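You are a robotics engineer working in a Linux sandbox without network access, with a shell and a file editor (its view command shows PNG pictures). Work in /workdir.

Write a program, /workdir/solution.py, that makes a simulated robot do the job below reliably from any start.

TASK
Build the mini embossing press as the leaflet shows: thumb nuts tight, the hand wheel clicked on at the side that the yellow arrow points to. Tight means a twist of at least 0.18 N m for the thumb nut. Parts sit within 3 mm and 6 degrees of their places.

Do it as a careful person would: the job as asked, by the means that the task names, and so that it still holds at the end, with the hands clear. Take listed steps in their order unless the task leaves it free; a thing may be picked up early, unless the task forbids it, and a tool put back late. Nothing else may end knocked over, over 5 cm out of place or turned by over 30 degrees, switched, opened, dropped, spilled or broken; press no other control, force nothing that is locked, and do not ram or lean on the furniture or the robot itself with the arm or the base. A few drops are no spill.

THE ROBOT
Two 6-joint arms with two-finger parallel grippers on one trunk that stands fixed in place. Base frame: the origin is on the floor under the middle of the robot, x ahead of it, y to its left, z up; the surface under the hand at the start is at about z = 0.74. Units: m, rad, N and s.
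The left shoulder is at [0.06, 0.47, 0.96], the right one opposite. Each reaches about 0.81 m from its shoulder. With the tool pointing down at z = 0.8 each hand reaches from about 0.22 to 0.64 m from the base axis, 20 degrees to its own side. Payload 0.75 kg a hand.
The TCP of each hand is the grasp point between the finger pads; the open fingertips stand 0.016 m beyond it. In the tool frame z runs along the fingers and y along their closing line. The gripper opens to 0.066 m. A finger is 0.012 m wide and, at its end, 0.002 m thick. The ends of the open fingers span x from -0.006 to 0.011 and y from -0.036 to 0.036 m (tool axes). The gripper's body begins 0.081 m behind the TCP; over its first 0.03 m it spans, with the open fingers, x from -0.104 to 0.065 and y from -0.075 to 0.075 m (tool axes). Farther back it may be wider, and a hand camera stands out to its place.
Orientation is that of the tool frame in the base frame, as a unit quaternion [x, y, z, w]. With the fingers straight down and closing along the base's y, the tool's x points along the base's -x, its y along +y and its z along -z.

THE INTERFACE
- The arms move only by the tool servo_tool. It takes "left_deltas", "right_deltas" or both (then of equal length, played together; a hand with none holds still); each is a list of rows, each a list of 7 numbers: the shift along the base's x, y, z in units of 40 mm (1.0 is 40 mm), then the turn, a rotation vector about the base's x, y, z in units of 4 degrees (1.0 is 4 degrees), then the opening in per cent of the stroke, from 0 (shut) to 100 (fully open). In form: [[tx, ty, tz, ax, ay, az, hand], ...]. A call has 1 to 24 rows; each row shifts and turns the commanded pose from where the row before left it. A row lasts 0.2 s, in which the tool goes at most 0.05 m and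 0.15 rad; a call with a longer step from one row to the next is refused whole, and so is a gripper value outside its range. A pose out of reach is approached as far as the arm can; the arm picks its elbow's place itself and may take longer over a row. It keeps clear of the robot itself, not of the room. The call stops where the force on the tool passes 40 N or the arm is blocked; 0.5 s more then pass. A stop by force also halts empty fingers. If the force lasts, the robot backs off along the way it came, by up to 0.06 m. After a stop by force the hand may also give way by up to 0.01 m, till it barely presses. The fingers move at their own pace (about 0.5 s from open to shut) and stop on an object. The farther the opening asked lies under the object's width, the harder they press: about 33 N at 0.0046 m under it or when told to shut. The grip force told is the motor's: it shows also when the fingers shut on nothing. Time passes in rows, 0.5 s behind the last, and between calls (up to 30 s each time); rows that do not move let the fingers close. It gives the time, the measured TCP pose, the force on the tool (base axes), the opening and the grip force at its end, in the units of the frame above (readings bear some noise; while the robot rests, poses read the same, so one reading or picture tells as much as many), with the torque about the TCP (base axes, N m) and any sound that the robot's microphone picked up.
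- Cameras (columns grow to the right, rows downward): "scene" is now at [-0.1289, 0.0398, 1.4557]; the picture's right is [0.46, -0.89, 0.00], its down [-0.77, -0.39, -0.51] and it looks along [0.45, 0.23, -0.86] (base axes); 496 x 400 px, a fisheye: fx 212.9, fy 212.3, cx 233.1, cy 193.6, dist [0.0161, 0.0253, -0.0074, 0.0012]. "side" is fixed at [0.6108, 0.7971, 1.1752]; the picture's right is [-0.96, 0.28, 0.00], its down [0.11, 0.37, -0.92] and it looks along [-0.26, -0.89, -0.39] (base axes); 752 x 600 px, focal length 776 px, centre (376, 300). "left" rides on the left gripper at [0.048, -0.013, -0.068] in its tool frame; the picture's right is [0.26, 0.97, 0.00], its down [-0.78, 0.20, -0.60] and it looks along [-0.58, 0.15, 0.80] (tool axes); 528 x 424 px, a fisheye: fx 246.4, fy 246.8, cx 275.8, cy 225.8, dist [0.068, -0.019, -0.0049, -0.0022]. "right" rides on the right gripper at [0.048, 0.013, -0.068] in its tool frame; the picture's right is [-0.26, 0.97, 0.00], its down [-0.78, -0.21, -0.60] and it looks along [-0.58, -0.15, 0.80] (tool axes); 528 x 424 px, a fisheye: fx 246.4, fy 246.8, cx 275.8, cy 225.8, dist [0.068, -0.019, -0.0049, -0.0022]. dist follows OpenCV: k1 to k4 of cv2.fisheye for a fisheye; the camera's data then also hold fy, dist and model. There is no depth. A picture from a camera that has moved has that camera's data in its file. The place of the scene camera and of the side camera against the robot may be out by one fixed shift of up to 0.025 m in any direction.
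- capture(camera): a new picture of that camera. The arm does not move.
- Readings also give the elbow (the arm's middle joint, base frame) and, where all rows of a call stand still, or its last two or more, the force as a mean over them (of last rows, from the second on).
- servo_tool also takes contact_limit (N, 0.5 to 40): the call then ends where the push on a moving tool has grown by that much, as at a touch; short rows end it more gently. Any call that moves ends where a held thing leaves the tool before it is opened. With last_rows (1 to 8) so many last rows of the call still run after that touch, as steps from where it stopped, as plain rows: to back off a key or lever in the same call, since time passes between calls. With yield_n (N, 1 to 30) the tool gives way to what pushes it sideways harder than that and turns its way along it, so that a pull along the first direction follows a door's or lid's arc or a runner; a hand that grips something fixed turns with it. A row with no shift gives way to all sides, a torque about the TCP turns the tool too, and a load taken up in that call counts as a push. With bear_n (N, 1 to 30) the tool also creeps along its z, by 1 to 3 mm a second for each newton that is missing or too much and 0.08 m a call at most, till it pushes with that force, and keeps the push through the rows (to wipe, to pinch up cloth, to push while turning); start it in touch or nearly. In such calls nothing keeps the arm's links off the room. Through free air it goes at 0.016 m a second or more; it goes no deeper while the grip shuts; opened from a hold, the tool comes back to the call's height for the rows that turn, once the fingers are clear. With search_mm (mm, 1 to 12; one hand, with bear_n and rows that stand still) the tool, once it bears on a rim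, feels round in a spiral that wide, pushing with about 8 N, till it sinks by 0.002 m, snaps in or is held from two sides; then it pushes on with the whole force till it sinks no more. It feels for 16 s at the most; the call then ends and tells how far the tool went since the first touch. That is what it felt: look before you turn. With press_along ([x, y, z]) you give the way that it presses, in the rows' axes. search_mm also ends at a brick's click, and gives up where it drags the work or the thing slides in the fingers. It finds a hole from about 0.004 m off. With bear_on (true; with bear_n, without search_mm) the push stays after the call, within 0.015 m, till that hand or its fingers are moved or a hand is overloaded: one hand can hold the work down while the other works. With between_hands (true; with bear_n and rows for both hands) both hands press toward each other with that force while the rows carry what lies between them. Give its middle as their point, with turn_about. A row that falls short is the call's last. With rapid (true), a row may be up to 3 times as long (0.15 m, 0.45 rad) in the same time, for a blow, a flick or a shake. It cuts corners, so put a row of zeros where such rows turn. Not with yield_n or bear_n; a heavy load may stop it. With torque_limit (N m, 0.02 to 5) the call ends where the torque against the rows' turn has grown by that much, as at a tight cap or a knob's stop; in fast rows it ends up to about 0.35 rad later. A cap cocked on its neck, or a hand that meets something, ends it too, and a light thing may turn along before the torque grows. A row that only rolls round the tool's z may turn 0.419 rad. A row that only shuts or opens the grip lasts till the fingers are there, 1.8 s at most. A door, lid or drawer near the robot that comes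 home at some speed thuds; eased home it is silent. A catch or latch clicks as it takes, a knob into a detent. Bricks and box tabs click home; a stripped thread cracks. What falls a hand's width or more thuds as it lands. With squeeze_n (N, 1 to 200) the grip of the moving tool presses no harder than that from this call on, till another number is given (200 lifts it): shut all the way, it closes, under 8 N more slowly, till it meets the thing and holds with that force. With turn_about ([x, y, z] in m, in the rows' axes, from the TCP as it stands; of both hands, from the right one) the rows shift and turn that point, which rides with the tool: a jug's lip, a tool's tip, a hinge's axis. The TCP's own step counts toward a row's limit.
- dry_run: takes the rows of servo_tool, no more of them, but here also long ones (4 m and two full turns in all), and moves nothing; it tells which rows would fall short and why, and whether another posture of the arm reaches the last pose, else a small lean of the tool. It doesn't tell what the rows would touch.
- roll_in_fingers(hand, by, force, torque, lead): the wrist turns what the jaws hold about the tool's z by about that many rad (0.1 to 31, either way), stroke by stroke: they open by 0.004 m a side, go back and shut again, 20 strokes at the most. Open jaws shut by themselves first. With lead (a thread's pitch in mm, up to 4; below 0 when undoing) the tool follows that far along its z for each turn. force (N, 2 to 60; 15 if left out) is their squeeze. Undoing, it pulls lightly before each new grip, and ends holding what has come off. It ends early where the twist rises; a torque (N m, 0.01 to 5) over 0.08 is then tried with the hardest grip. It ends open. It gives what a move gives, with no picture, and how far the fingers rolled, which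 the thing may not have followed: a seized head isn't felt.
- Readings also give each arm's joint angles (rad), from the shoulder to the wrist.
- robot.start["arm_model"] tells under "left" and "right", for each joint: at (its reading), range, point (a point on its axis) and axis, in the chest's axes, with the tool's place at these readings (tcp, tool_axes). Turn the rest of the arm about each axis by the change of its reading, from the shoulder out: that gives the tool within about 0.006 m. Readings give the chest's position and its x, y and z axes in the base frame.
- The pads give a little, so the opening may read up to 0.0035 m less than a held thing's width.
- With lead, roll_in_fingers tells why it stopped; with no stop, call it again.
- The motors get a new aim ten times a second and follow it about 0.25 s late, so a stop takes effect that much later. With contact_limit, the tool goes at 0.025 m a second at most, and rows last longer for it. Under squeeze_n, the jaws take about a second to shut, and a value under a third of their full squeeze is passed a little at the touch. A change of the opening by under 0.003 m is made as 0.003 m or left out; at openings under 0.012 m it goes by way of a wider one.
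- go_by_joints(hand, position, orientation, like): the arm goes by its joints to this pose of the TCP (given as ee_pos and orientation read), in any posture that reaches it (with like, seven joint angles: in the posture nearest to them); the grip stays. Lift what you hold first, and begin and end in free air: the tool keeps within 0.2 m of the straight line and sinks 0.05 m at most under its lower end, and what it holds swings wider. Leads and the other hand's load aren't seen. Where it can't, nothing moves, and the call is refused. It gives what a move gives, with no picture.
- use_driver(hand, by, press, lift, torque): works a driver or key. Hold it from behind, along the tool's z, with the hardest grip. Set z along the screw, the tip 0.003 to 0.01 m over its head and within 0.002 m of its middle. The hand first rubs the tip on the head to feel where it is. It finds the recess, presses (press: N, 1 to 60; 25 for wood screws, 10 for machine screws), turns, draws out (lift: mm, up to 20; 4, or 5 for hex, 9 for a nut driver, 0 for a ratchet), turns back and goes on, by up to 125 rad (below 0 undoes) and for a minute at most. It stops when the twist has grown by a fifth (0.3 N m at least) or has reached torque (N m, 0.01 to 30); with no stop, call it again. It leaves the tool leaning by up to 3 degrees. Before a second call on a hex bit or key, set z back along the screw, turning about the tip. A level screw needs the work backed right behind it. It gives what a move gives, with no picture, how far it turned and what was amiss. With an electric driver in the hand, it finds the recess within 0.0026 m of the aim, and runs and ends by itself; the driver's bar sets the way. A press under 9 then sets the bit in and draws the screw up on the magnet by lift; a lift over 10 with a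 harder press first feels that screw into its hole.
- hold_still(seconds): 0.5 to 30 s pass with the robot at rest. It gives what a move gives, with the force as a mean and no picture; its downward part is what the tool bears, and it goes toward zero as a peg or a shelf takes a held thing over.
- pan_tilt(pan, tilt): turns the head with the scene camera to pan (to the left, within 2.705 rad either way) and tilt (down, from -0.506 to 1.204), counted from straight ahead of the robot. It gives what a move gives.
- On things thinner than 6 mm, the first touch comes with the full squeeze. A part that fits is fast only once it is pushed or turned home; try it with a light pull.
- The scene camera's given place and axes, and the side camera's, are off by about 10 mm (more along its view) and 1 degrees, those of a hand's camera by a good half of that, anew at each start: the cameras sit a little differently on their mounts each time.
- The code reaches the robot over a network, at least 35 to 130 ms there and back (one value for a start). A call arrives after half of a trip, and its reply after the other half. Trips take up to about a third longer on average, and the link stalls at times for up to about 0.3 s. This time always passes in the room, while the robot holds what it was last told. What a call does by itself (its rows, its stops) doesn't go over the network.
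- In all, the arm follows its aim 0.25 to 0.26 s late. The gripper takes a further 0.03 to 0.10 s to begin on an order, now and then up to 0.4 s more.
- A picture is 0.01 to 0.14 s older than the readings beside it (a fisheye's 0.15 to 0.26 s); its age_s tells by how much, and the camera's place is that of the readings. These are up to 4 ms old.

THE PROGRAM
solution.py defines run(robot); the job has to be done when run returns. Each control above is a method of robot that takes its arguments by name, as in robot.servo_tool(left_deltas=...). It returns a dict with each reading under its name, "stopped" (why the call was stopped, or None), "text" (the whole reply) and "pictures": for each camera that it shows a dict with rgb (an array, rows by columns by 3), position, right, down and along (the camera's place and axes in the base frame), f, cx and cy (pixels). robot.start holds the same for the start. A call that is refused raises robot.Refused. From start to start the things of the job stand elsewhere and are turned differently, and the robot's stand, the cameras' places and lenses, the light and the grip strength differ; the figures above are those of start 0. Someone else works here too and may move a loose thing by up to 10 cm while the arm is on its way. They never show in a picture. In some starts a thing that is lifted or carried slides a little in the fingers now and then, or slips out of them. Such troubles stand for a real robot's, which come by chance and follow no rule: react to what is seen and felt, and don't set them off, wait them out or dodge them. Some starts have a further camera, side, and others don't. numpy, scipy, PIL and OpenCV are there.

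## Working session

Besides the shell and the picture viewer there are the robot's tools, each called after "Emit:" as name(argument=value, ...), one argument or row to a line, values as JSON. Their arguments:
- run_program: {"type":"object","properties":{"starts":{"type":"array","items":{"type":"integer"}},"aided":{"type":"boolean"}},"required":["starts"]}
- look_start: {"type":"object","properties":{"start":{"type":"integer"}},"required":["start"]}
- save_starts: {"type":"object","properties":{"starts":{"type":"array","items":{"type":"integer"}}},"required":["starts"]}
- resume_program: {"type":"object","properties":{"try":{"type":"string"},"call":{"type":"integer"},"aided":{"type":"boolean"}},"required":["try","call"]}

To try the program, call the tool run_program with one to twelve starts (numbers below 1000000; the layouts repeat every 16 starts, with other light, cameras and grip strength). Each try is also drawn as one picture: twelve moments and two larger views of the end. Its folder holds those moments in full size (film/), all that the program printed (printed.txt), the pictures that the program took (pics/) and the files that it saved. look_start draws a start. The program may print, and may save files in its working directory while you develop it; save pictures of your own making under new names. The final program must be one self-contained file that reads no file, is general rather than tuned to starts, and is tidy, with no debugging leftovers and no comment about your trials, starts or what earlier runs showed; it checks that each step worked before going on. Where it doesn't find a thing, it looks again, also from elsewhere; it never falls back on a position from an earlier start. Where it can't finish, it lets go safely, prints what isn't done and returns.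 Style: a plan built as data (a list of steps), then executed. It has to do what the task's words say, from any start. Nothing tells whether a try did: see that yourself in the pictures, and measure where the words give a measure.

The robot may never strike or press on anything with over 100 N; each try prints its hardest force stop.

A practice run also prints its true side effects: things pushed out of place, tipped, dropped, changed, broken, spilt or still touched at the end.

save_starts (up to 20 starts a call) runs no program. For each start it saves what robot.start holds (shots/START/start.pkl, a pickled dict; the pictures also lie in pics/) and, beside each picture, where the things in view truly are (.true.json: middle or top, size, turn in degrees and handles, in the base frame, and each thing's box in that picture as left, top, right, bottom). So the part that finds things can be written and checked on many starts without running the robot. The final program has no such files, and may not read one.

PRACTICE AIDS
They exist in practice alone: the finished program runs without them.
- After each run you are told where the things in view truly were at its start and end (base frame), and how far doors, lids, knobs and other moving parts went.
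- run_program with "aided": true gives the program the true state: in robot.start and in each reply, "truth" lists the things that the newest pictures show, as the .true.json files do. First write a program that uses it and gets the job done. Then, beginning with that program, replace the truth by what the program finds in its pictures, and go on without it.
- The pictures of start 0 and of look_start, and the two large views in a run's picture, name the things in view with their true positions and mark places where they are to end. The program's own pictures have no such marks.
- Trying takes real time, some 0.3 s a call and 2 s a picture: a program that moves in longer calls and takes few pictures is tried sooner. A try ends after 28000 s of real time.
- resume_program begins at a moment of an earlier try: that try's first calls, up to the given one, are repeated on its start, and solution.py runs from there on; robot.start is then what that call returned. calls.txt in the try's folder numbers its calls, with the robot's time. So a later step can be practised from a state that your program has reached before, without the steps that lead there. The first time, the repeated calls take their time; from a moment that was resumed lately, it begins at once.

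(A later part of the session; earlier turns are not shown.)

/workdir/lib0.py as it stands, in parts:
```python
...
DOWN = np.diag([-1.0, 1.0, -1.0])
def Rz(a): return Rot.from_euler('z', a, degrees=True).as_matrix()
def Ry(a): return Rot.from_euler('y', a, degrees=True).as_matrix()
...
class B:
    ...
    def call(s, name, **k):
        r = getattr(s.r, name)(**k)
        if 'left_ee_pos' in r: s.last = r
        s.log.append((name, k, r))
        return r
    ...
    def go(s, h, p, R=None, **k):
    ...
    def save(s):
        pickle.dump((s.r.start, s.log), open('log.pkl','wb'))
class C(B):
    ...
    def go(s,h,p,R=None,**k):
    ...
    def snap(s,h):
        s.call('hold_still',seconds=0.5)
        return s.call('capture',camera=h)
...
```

View /workdir/v/a.png

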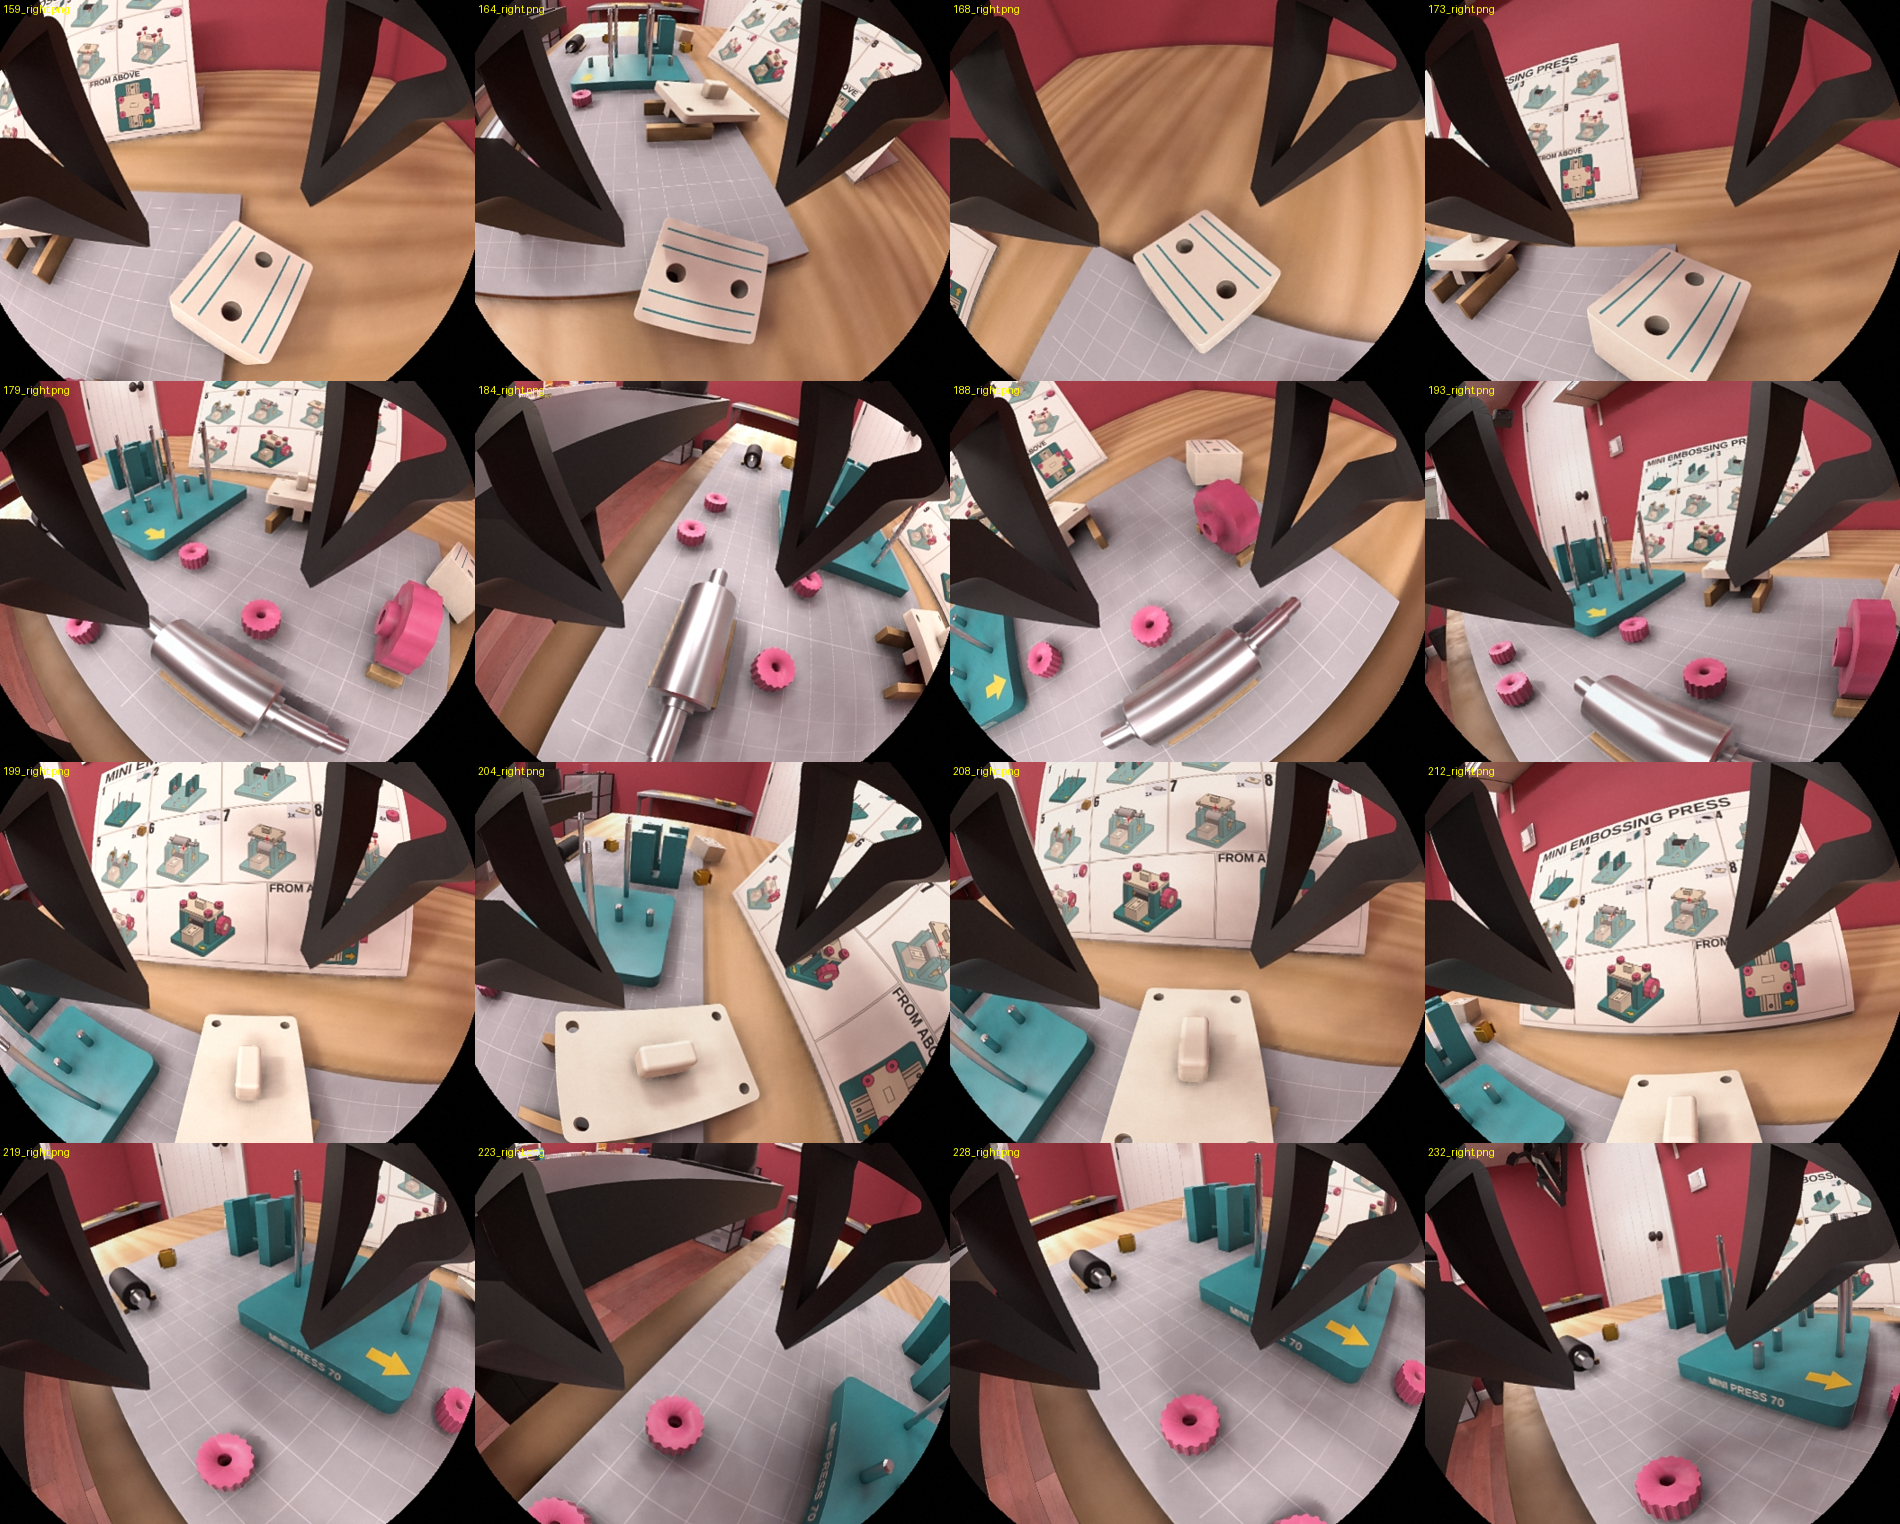

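View /workdir/v/b.png

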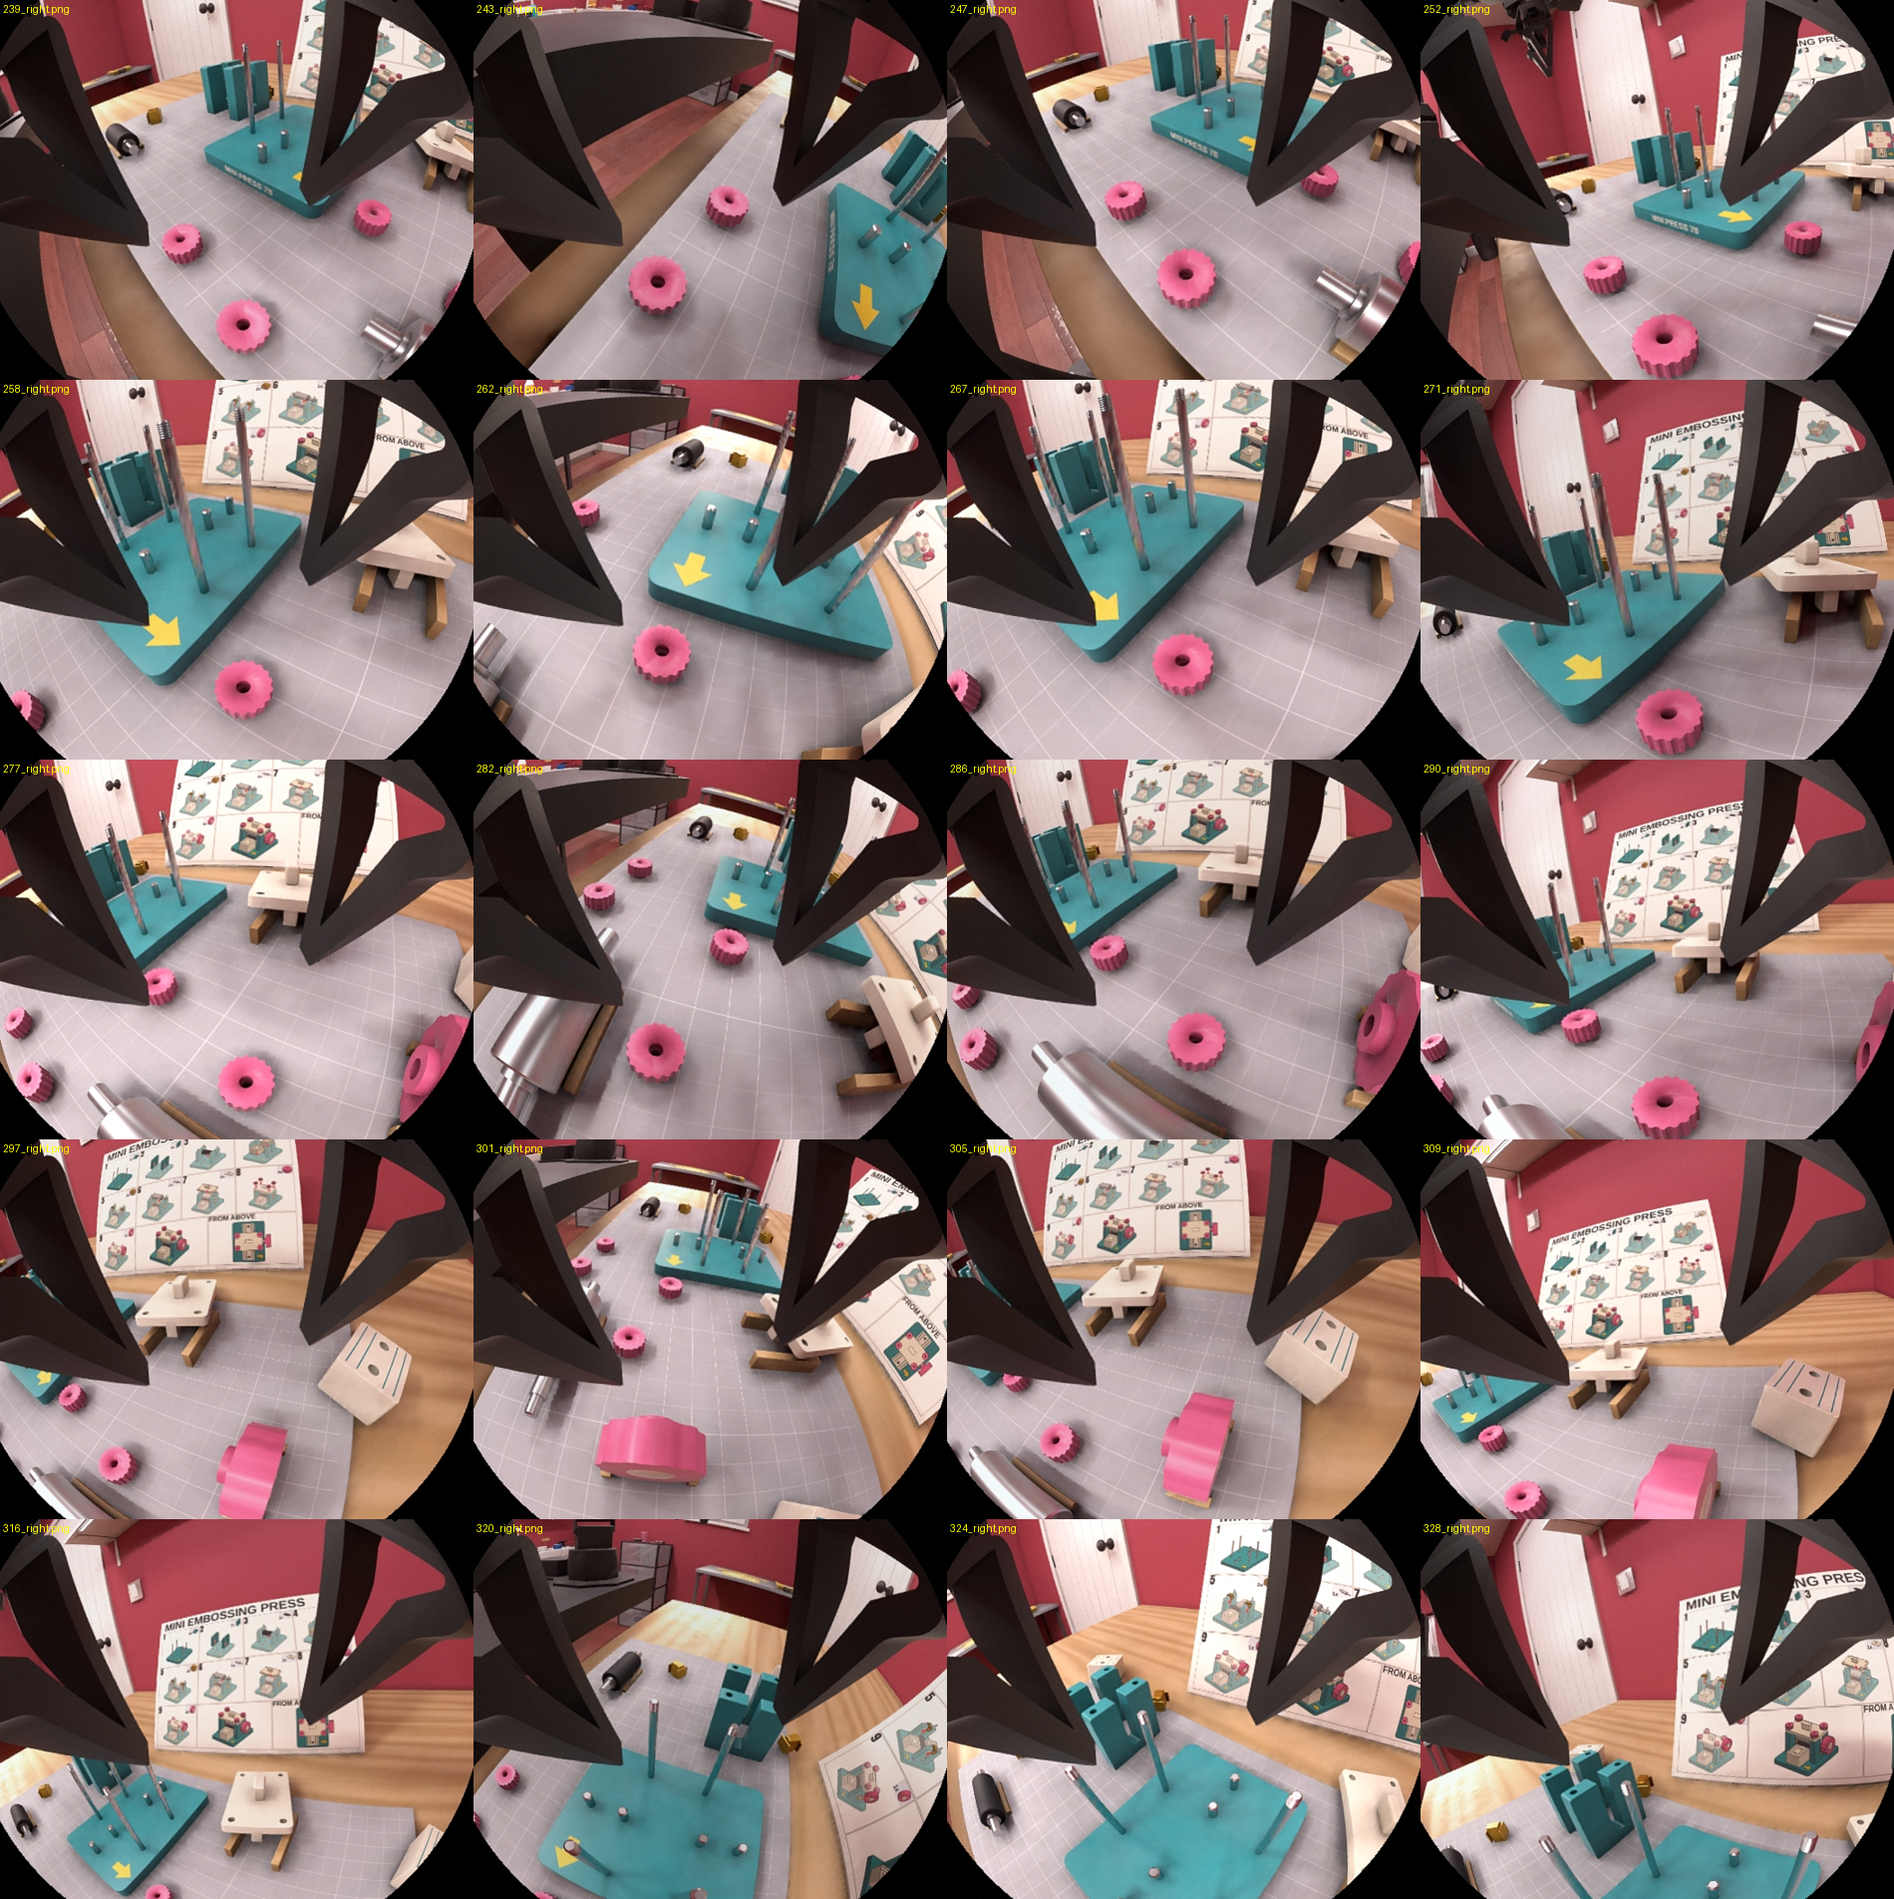

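```bash
cd /workdir; python3 -c "
import pickle
for s in range(16):
    st=pickle.load(open(f'shots/{s}/start.pkl','rb'))
    print(s,[(k,v['f'],v.get('fy'),v['cx'],v['cy'],v.get('dist'),v['rgb'].shape) for k,v in st['pictures'].items() if k in ('left','right','scene')])
" | cut -c1-330; cat lib0.py > solution.py; cat >> solution.py <<'EOF'
def run(robot):
    b = C(robot)
    b.go('right',[0.3,-0.3,1.0],DOWN)
    def grip(h,g):
        b.grip[h]=g; return b.call('servo_tool',**{h+'_deltas':[[0,0,0,0,0,0,g]]*3})
    # finger pictures at several openings
    for g in (100,60,30,0):
        grip('left',g); grip('right',g); b.snap('left'); b.snap('right')
    grip('left',100); grip('right',100)
    # look at the left gripper from the right camera
    b.go('left',[0.40,0.10,0.92],DOWN)
    for roll in (0,-45,-90,45,90):
        b.go('left',[0.40,0.10,0.92],Rz(roll)@DOWN)
        b.go('right',[0.36,-0.08,0.95],Rz(70)@Ry(-35)@DOWN)
        b.snap('right'); b.call('capture',camera='side')
    b.go('right',[0.3,-0.3,1.0],DOWN)
    R=Rz(-45)@DOWN
    b.go('left',[0.408,0.076,0.92],R)
    b.go('left',[0.408,0.076,0.845],R)
    b.snap('left')
    r=grip('left',0); r=grip('left',0); print(r['left_finger_gap'])
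    b.snap('left')
    for i in range(5):
        r=b.go('left',b.cmd['left'][0]+[0.004,0.004,0]); print(r['left_ee_pos'],r['left_wrist_force'],r['left_moment'],[t['centre'] for t in r['truth'] if 'base' in t['name']])
    b.snap('left')
    b.go('left',[0.408,0.076,0.845],R)
    grip('left',100)
    b.go('left',[0.408,0.076,0.95],R)
    b.save()
EOF
```

```text
0 [('scene', 212.9, 212.3, 233.1, 193.6, array([ 0.0161,  0.0253, -0.0074,  0.0012]), (400, 496, 3)), ('right', 246.4, 246.8, 275.8, 225.8, array([ 0.068 , -0.019 , -0.0049, -0.0022]), (424, 528, 3)), ('left', 246.4, 246.8, 275.8, 225.8, array([ 0.068 , -0.019 , -0.0049, -0.0022]), (424, 528, 3))]
1 [('scene', 212.9, 212.3, 233.1, 193.6, array([ 0.0161,  0.0253, -0.0074,  0.0012]), (400, 496, 3)), ('right', 246.4, 246.8, 275.8, 225.8, array([ 0.068 , -0.019 , -0.0049, -0.0022]), (424, 528, 3)), ('left', 246.4, 246.8, 275.8, 225.8, array([ 0.068 , -0.019 , -0.0049, -0.0022]), (424, 528, 3))]
2 [('scene', 212.9, 212.3, 233.1, 193.6, array([ 0.0161,  0.0253, -0.0074,  0.0012]), (400, 496, 3)), ('right', 246.4, 246.8, 275.8, 225.8, array([ 0.068 , -0.019 , -0.0049, -0.0022]), (424, 528, 3)), ('left', 246.4, 246.8, 275.8, 225.8, array([ 0.068 , -0.019 , -0.0049, -0.0022]), (424, 528, 3))]
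3 [('scene', 212.9, 212.3, 233.1, 193.6, array([ 0.0161,  0.0253, -0.0074,  0.0012]), (400, 496, 3)), ('right', 246.4, 246.8, 275.8, 225.8, array([ 0.068 , -0.019 , -0.0049, -0.0022]), (424, 528, 3)), ('left', 246.4, 246.8, 275.8, 225.8, array([ 0.068 , -0.019 , -0.0049, -0.0022]), (424, 528, 3))]
4 [('scene', 212.9, 212.3, 233.1, 193.6, array([ 0.0161,  0.0253, -0.0074,  0.0012]), (400, 496, 3)), ('right', 246.4, 246.8, 275.8, 225.8, array([ 0.068 , -0.019 , -0.0049, -0.0022]), (424, 528, 3)), ('left', 246.4, 246.8, 275.8, 225.8, array([ 0.068 , -0.019 , -0.0049, -0.0022]), (424, 528, 3))]
5 [('scene', 212.9, 212.3, 233.1, 193.6, array([ 0.0161,  0.0253, -0.0074,  0.0012]), (400, 496, 3)), ('right', 246.4, 246.8, 275.8, 225.8, array([ 0.068 , -0.019 , -0.0049, -0.0022]), (424, 528, 3)), ('left', 246.4, 246.8, 275.8, 225.8, array([ 0.068 , -0.019 , -0.0049, -0.0022]), (424, 528, 3))]
6 [('scene', 212.9, 212.3, 233.1, 193.6, array([ 0.0161,  0.0253, -0.0074,  0.0012]), (400, 496, 3)), ('right', 246.4, 246.8, 275.8, 225.8, array([ 0.068 , -0.019 , -0.0049, -0.0022]), (424, 528, 3)), ('left', 246.4, 246.8, 275.8, 225.8, array([ 0.068 , -0.019 , -0.0049, -0.0022]), (424, 528, 3))]
7 [('scene', 212.9, 212.3, 233.1, 193.6, array([ 0.0161,  0.0253, -0.0074,  0.0012]), (400, 496, 3)), ('right', 246.4, 246.8, 275.8, 225.8, array([ 0.068 , -0.019 , -0.0049, -0.0022]), (424, 528, 3)), ('left', 246.4, 246.8, 275.8, 225.8, array([ 0.068 , -0.019 , -0.0049, -0.0022]), (424, 528, 3))]
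8 [('scene', 212.9, 212.3, 233.1, 193.6, array([ 0.0161,  0.0253, -0.0074,  0.0012]), (400, 496, 3)), ('right', 246.4, 246.8, 275.8, 225.8, array([ 0.068 , -0.019 , -0.0049, -0.0022]), (424, 528, 3)), ('left', 246.4, 246.8, 275.8, 225.8, array([ 0.068 , -0.019 , -0.0049, -0.0022]), (424, 528, 3))]
9 [('scene', 212.9, 212.3, 233.1, 193.6, array([ 0.0161,  0.0253, -0.0074,  0.0012]), (400, 496, 3)), ('right', 246.4, 246.8, 275.8, 225.8, array([ 0.068 , -0.019 , -0.0049, -0.0022]), (424, 528, 3)), ('left', 246.4, 246.8, 275.8, 225.8, array([ 0.068 , -0.019 , -0.0049, -0.0022]), (424, 528, 3))]
10 [('scene', 212.9, 212.3, 233.1, 193.6, array([ 0.0161,  0.0253, -0.0074,  0.0012]), (400, 496, 3)), ('right', 246.4, 246.8, 275.8, 225.8, array([ 0.068 , -0.019 , -0.0049, -0.0022]), (424, 528, 3)), ('left', 246.4, 246.8, 275.8, 225.8, array([ 0.068 , -0.019 , -0.0049, -0.0022]), (424, 528, 3))]
11 [('scene', 212.9, 212.3, 233.1, 193.6, array([ 0.0161,  0.0253, -0.0074,  0.0012]), (400, 496, 3)), ('right', 246.4, 246.8, 275.8, 225.8, array([ 0.068 , -0.019 , -0.0049, -0.0022]), (424, 528, 3)), ('left', 246.4, 246.8, 275.8, 225.8, array([ 0.068 , -0.019 , -0.0049, -0.0022]), (424, 528, 3))]
12 [('scene', 212.9, 212.3, 233.1, 193.6, array([ 0.0161,  0.0253, -0.0074,  0.0012]), (400, 496, 3)), ('right', 246.4, 246.8, 275.8, 225.8, array([ 0.068 , -0.019 , -0.0049, -0.0022]), (424, 528, 3)), ('left', 246.4, 246.8, 275.8, 225.8, array([ 0.068 , -0.019 , -0.0049, -0.0022]), (424, 528, 3))]
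13 [('scene', 212.9, 212.3, 233.1, 193.6, array([ 0.0161,  0.0253, -0.0074,  0.0012]), (400, 496, 3)), ('right', 246.4, 246.8, 275.8, 225.8, array([ 0.068 , -0.019 , -0.0049, -0.0022]), (424, 528, 3)), ('left', 246.4, 246.8, 275.8, 225.8, array([ 0.068 , -0.019 , -0.0049, -0.0022]), (424, 528, 3))]
14 [('scene', 212.9, 212.3, 233.1, 193.6, array([ 0.0161,  0.0253, -0.0074,  0.0012]), (400, 496, 3)), ('right', 246.4, 246.8, 275.8, 225.8, array([ 0.068 , -0.019 , -0.0049, -0.0022]), (424, 528, 3)), ('left', 246.4, 246.8, 275.8, 225.8, array([ 0.068 , -0.019 , -0.0049, -0.0022]), (424, 528, 3))]
15 [('scene', 212.9, 212.3, 233.1, 193.6, array([ 0.0161,  0.0253, -0.0074,  0.0012]), (400, 496, 3)), ('right', 246.4, 246.8, 275.8, 225.8, array([ 0.068 , -0.019 , -0.0049, -0.0022]), (424, 528, 3)), ('left', 246.4, 246.8, 275.8, 225.8, array([ 0.068 , -0.019 , -0.0049, -0.0022]), (424, 528, 3))]
```

Emit:
run_program(
  starts=[10],
  aided=true,
)

```text
start 10: the program ran to its end; ended at 73 s after 72 calls; force stops 0; side effects: none; picture: runs/007_start10/film.png
truly, at the start (base frame, m): side frame middle [0.485, 0.155, 0.788], turned -90.0 degrees; bearing block middle [0.373, 0.271, 0.761], turned 150.0 degrees; feed bed middle [0.567, 0.332, 0.765], turned 130.0 degrees; side frame middle [0.485, 0.213, 0.788], turned -90.0 degrees; bearing block middle [0.556, 0.18, 0.761], turned -151.0 degrees; feed bed middle [0.468, -0.307, 0.765], turned -116.0 degrees; rubber roller middle [0.299, 0.225, 0.765], turned 4.0 degrees; steel roller middle [0.299, -0.166, 0.765], turned 4.0 degrees; top bridge middle [0.529, -0.109, 0.772], turned -160.0 degrees; thumb nut middle [0.272, 0.012, 0.756], turned 41.0 degrees; thumb nut middle [0.264, -0.054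, 0.756], turned 9.0 degrees; thumb nut middle [0.373, -0.071, 0.756], turned -147.0 degrees; thumb nut middle [0.347, -0.155, 0.756], turned -113.0 degrees; hand wheel middle [0.375, -0.239, 0.775], turned 14.0 degrees; press base middle [0.435, 0.03, 0.805], turned -90.0 degrees; grey project board middle [0.4, 0.03, 0.753], turned -90.0 degrees
truly, at the end (base frame, m): side frame middle [0.485, 0.155, 0.788], turned -90.0 degrees; bearing block middle [0.373, 0.271, 0.761], turned 150.0 degrees; feed bed middle [0.567, 0.332, 0.765], turned 130.0 degrees; side frame middle [0.485, 0.213, 0.788], turned -90.0 degrees; bearing block middle [0.556, 0.18, 0.761], turned -151.0 degrees; feed bed middle [0.468, -0.307, 0.765], turned -116.0 degrees; rubber roller middle [0.299, 0.225, 0.765], turned 4.0 degrees; steel roller middle [0.299, -0.166, 0.765], turned 4.0 degrees; top bridge middle [0.529, -0.109, 0.772], turned -160.0 degrees; thumb nut middle [0.272, 0.012, 0.756], turned 41.0 degrees; thumb nut middle [0.264, -0.054, 0.756], turned 9.0 degrees; thumb nut middle [0.373, -0.071, 0.756], turned -147.0 degrees; thumb nut middle [0.347, -0.155, 0.756], turned -114.0 degrees; hand wheel middle [0.375, -0.239, 0.775], turned 14.0 degrees; press base middle [0.436, 0.031, 0.805], turned -91.0 degrees; grey project board middle [0.4, 0.03, 0.753], turned -90.0 degrees
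0.0061
[0.4035, 0.0747, 0.8453] [-4.5, 2.3, 3.4] [-0.22, 0.1, 0.01] [[0.436, 0.031, 0.805]]
[0.4036, 0.0748, 0.8454] [-1.9, -2.9, 5.8] [-0.04, 0.25, 0.01] [[0.436, 0.031, 0.805]]
[0.4038, 0.0748, 0.8454] [-1.8, -4.8, 5.9] [0.0, 0.28, -0.01] [[0.436, 0.031, 0.805]]
[0.4039, 0.0748, 0.8456] [-3.1, -5.8, 5.5] [-0.04, 0.28, 0.02] [[0.436, 0.031, 0.805]]
[0.4041, 0.0749, 0.8456] [-4.8, -5.3, 4.2] [-0.11, 0.21, 0.02] [[0.436, 0.031, 0.805]]
```

```bash
cd /workdir; ls runs/007_start10/pics/*.png | tr '\n' ' '; python3 - <<'EOF'
from PIL import Image
import glob
S=sorted(glob.glob('runs/007_start10/pics/*_side.png'))[1:]
R=sorted(glob.glob('runs/007_start10/pics/*_right.png'))[5:]
W=Image.new('RGB',(5*420,1000))
for i,(s,r) in enumerate(zip(S,R)):
    W.paste(Image.open(s).crop((200,0,620,560)),(i*420,0)); W.paste(Image.open(r).rotate(180).crop((50,0,470,424)),(i*420,570))
W.save('v/a.png')
EOF
```

```text
runs/007_start10/pics/000_left.png runs/007_start10/pics/000_right.png runs/007_start10/pics/000_scene.png runs/007_start10/pics/000_side.png runs/007_start10/pics/006_left.png runs/007_start10/pics/008_right.png runs/007_start10/pics/012_left.png runs/007_start10/pics/015_right.png runs/007_start10/pics/019_left.png runs/007_start10/pics/021_right.png runs/007_start10/pics/026_left.png runs/007_start10/pics/029_right.png runs/007_start10/pics/037_right.png runs/007_start10/pics/038_side.png runs/007_start10/pics/043_right.png runs/007_start10/pics/044_side.png runs/007_start10/pics/049_right.png runs/007_start10/pics/050_side.png runs/007_start10/pics/055_right.png runs/007_start10/pics/056_side.png runs/007_start10/pics/060_right.png runs/007_start10/pics/062_side.png runs/007_start10/pics/068_left.png runs/007_start10/pics/073_left.png runs/007_start10/pics/080_left.png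 
```

View /workdir/v/a.png

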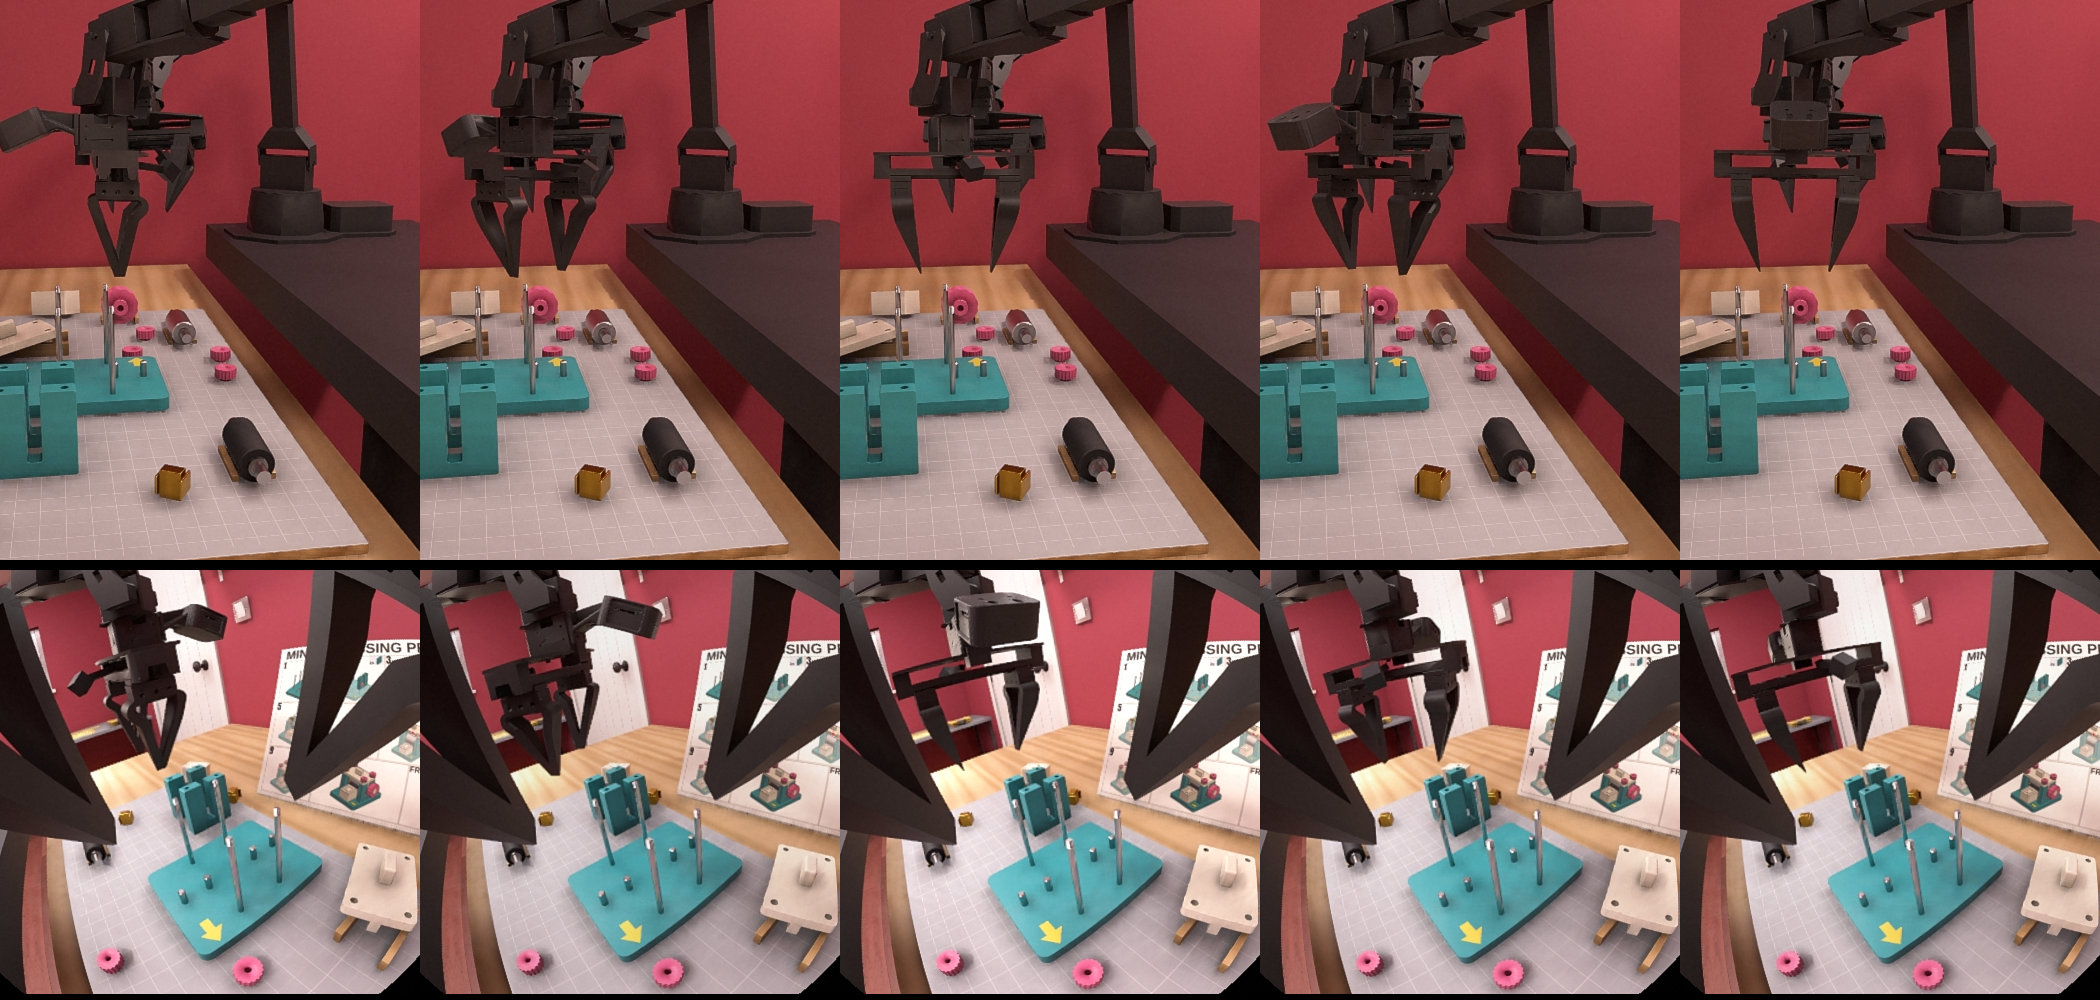

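```bash
cd /workdir; cat > vis0.py <<'EOF'
import numpy as np, cv2, pickle
from scipy.spatial.transform import Rotation as Rot
def rv(v): return Rot.from_rotvec(v).as_matrix()
class Cam:
    def __init__(s,p):
        s.rgb=p['rgb']; s.f=np.array([p['f'],p.get('fy',p['f'])]); s.c=np.array([p['cx'],p['cy']]); s.k=p.get('dist')
        s.R=Rot.from_matrix(np.array([p['right'],p['down'],p['along']]).T).as_matrix(); s.p=np.array(p['position'],float)
        s.R0=s.R.copy(); s.p0=s.p.copy()
    def pc(s,X):
        if s.k is None: return X[...,:2]/X[...,2:]*s.f+s.c
        r=np.hypot(X[...,0],X[...,1])+1e-12; t=np.arctan2(r,X[...,2]); t2=t*t; k=s.k
        d=t*(1+t2*(k[0]+t2*(k[1]+t2*(k[2]+t2*k[3]))))
        d=np.where(t>1.35,10,d)
        return X[...,:2]*(d/r)[...,None]*s.f+s.c
    def proj(s,X): return s.pc((X-s.p)@s.R)
    def rays(s,u):
        m=(u-s.c)/s.f
        if s.k is None:
            v=np.concatenate([m,np.ones_like(m[...,:1])],-1); return v/np.linalg.norm(v,axis=-1,keepdims=True)
        d=np.linalg.norm(m,axis=-1)+1e-12; T=np.linspace(0,1.35,600); k=s.k; t2=T*T
        t=np.interp(d,T*(1+t2*(k[0]+t2*(k[1]+t2*(k[2]+t2*k[3])))),T)
        return np.concatenate([m*(np.sin(t)/d)[...,None],np.cos(t)[...,None]],-1)
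def load(run):
    st,log=pickle.load(open(f'runs/{run}/log.pkl','rb')); out=[]; last=st
    for i,(n,a,r) in enumerate(log):
        if 'left_ee_pos' in r: last=r
        for h,p in r.get('pictures',{}).items():
            c=Cam(p); c.name=h; c.read=last; c.i=i; c.truth=r.get('truth'); out.append(c)
    return st,out
def ortho(c,x0,x1,y0,y1,z=0.749,res=0.0005):
    X,Y=np.meshgrid(np.arange(x1,x0,-res),np.arange(y1,y0,-res),indexing='ij')
    u=c.proj(np.stack([X,Y,np.full_like(X,z)],-1)).astype(np.float32)
    return cv2.remap(c.rgb,u[...,0],u[...,1],cv2.INTER_CUBIC)
EOF
python3 -c "
from vis0 import *
ims=[]
for s in (9,2):
  st=pickle.load(open(f'shots/{s}/start.pkl','rb')); c=Cam(st['pictures']['side'])
  b={9:(.45,.03),2:(.5,-.07)}[s]
  ims.append(ortho(c,b[0]-.19,b[0]+.19,b[1]-.37,b[1]+.37))
cv2.imwrite('v/a.png',np.vstack([i[:760,:1480] for i in ims])[...,::-1])
"
```

```text
(no output)
```

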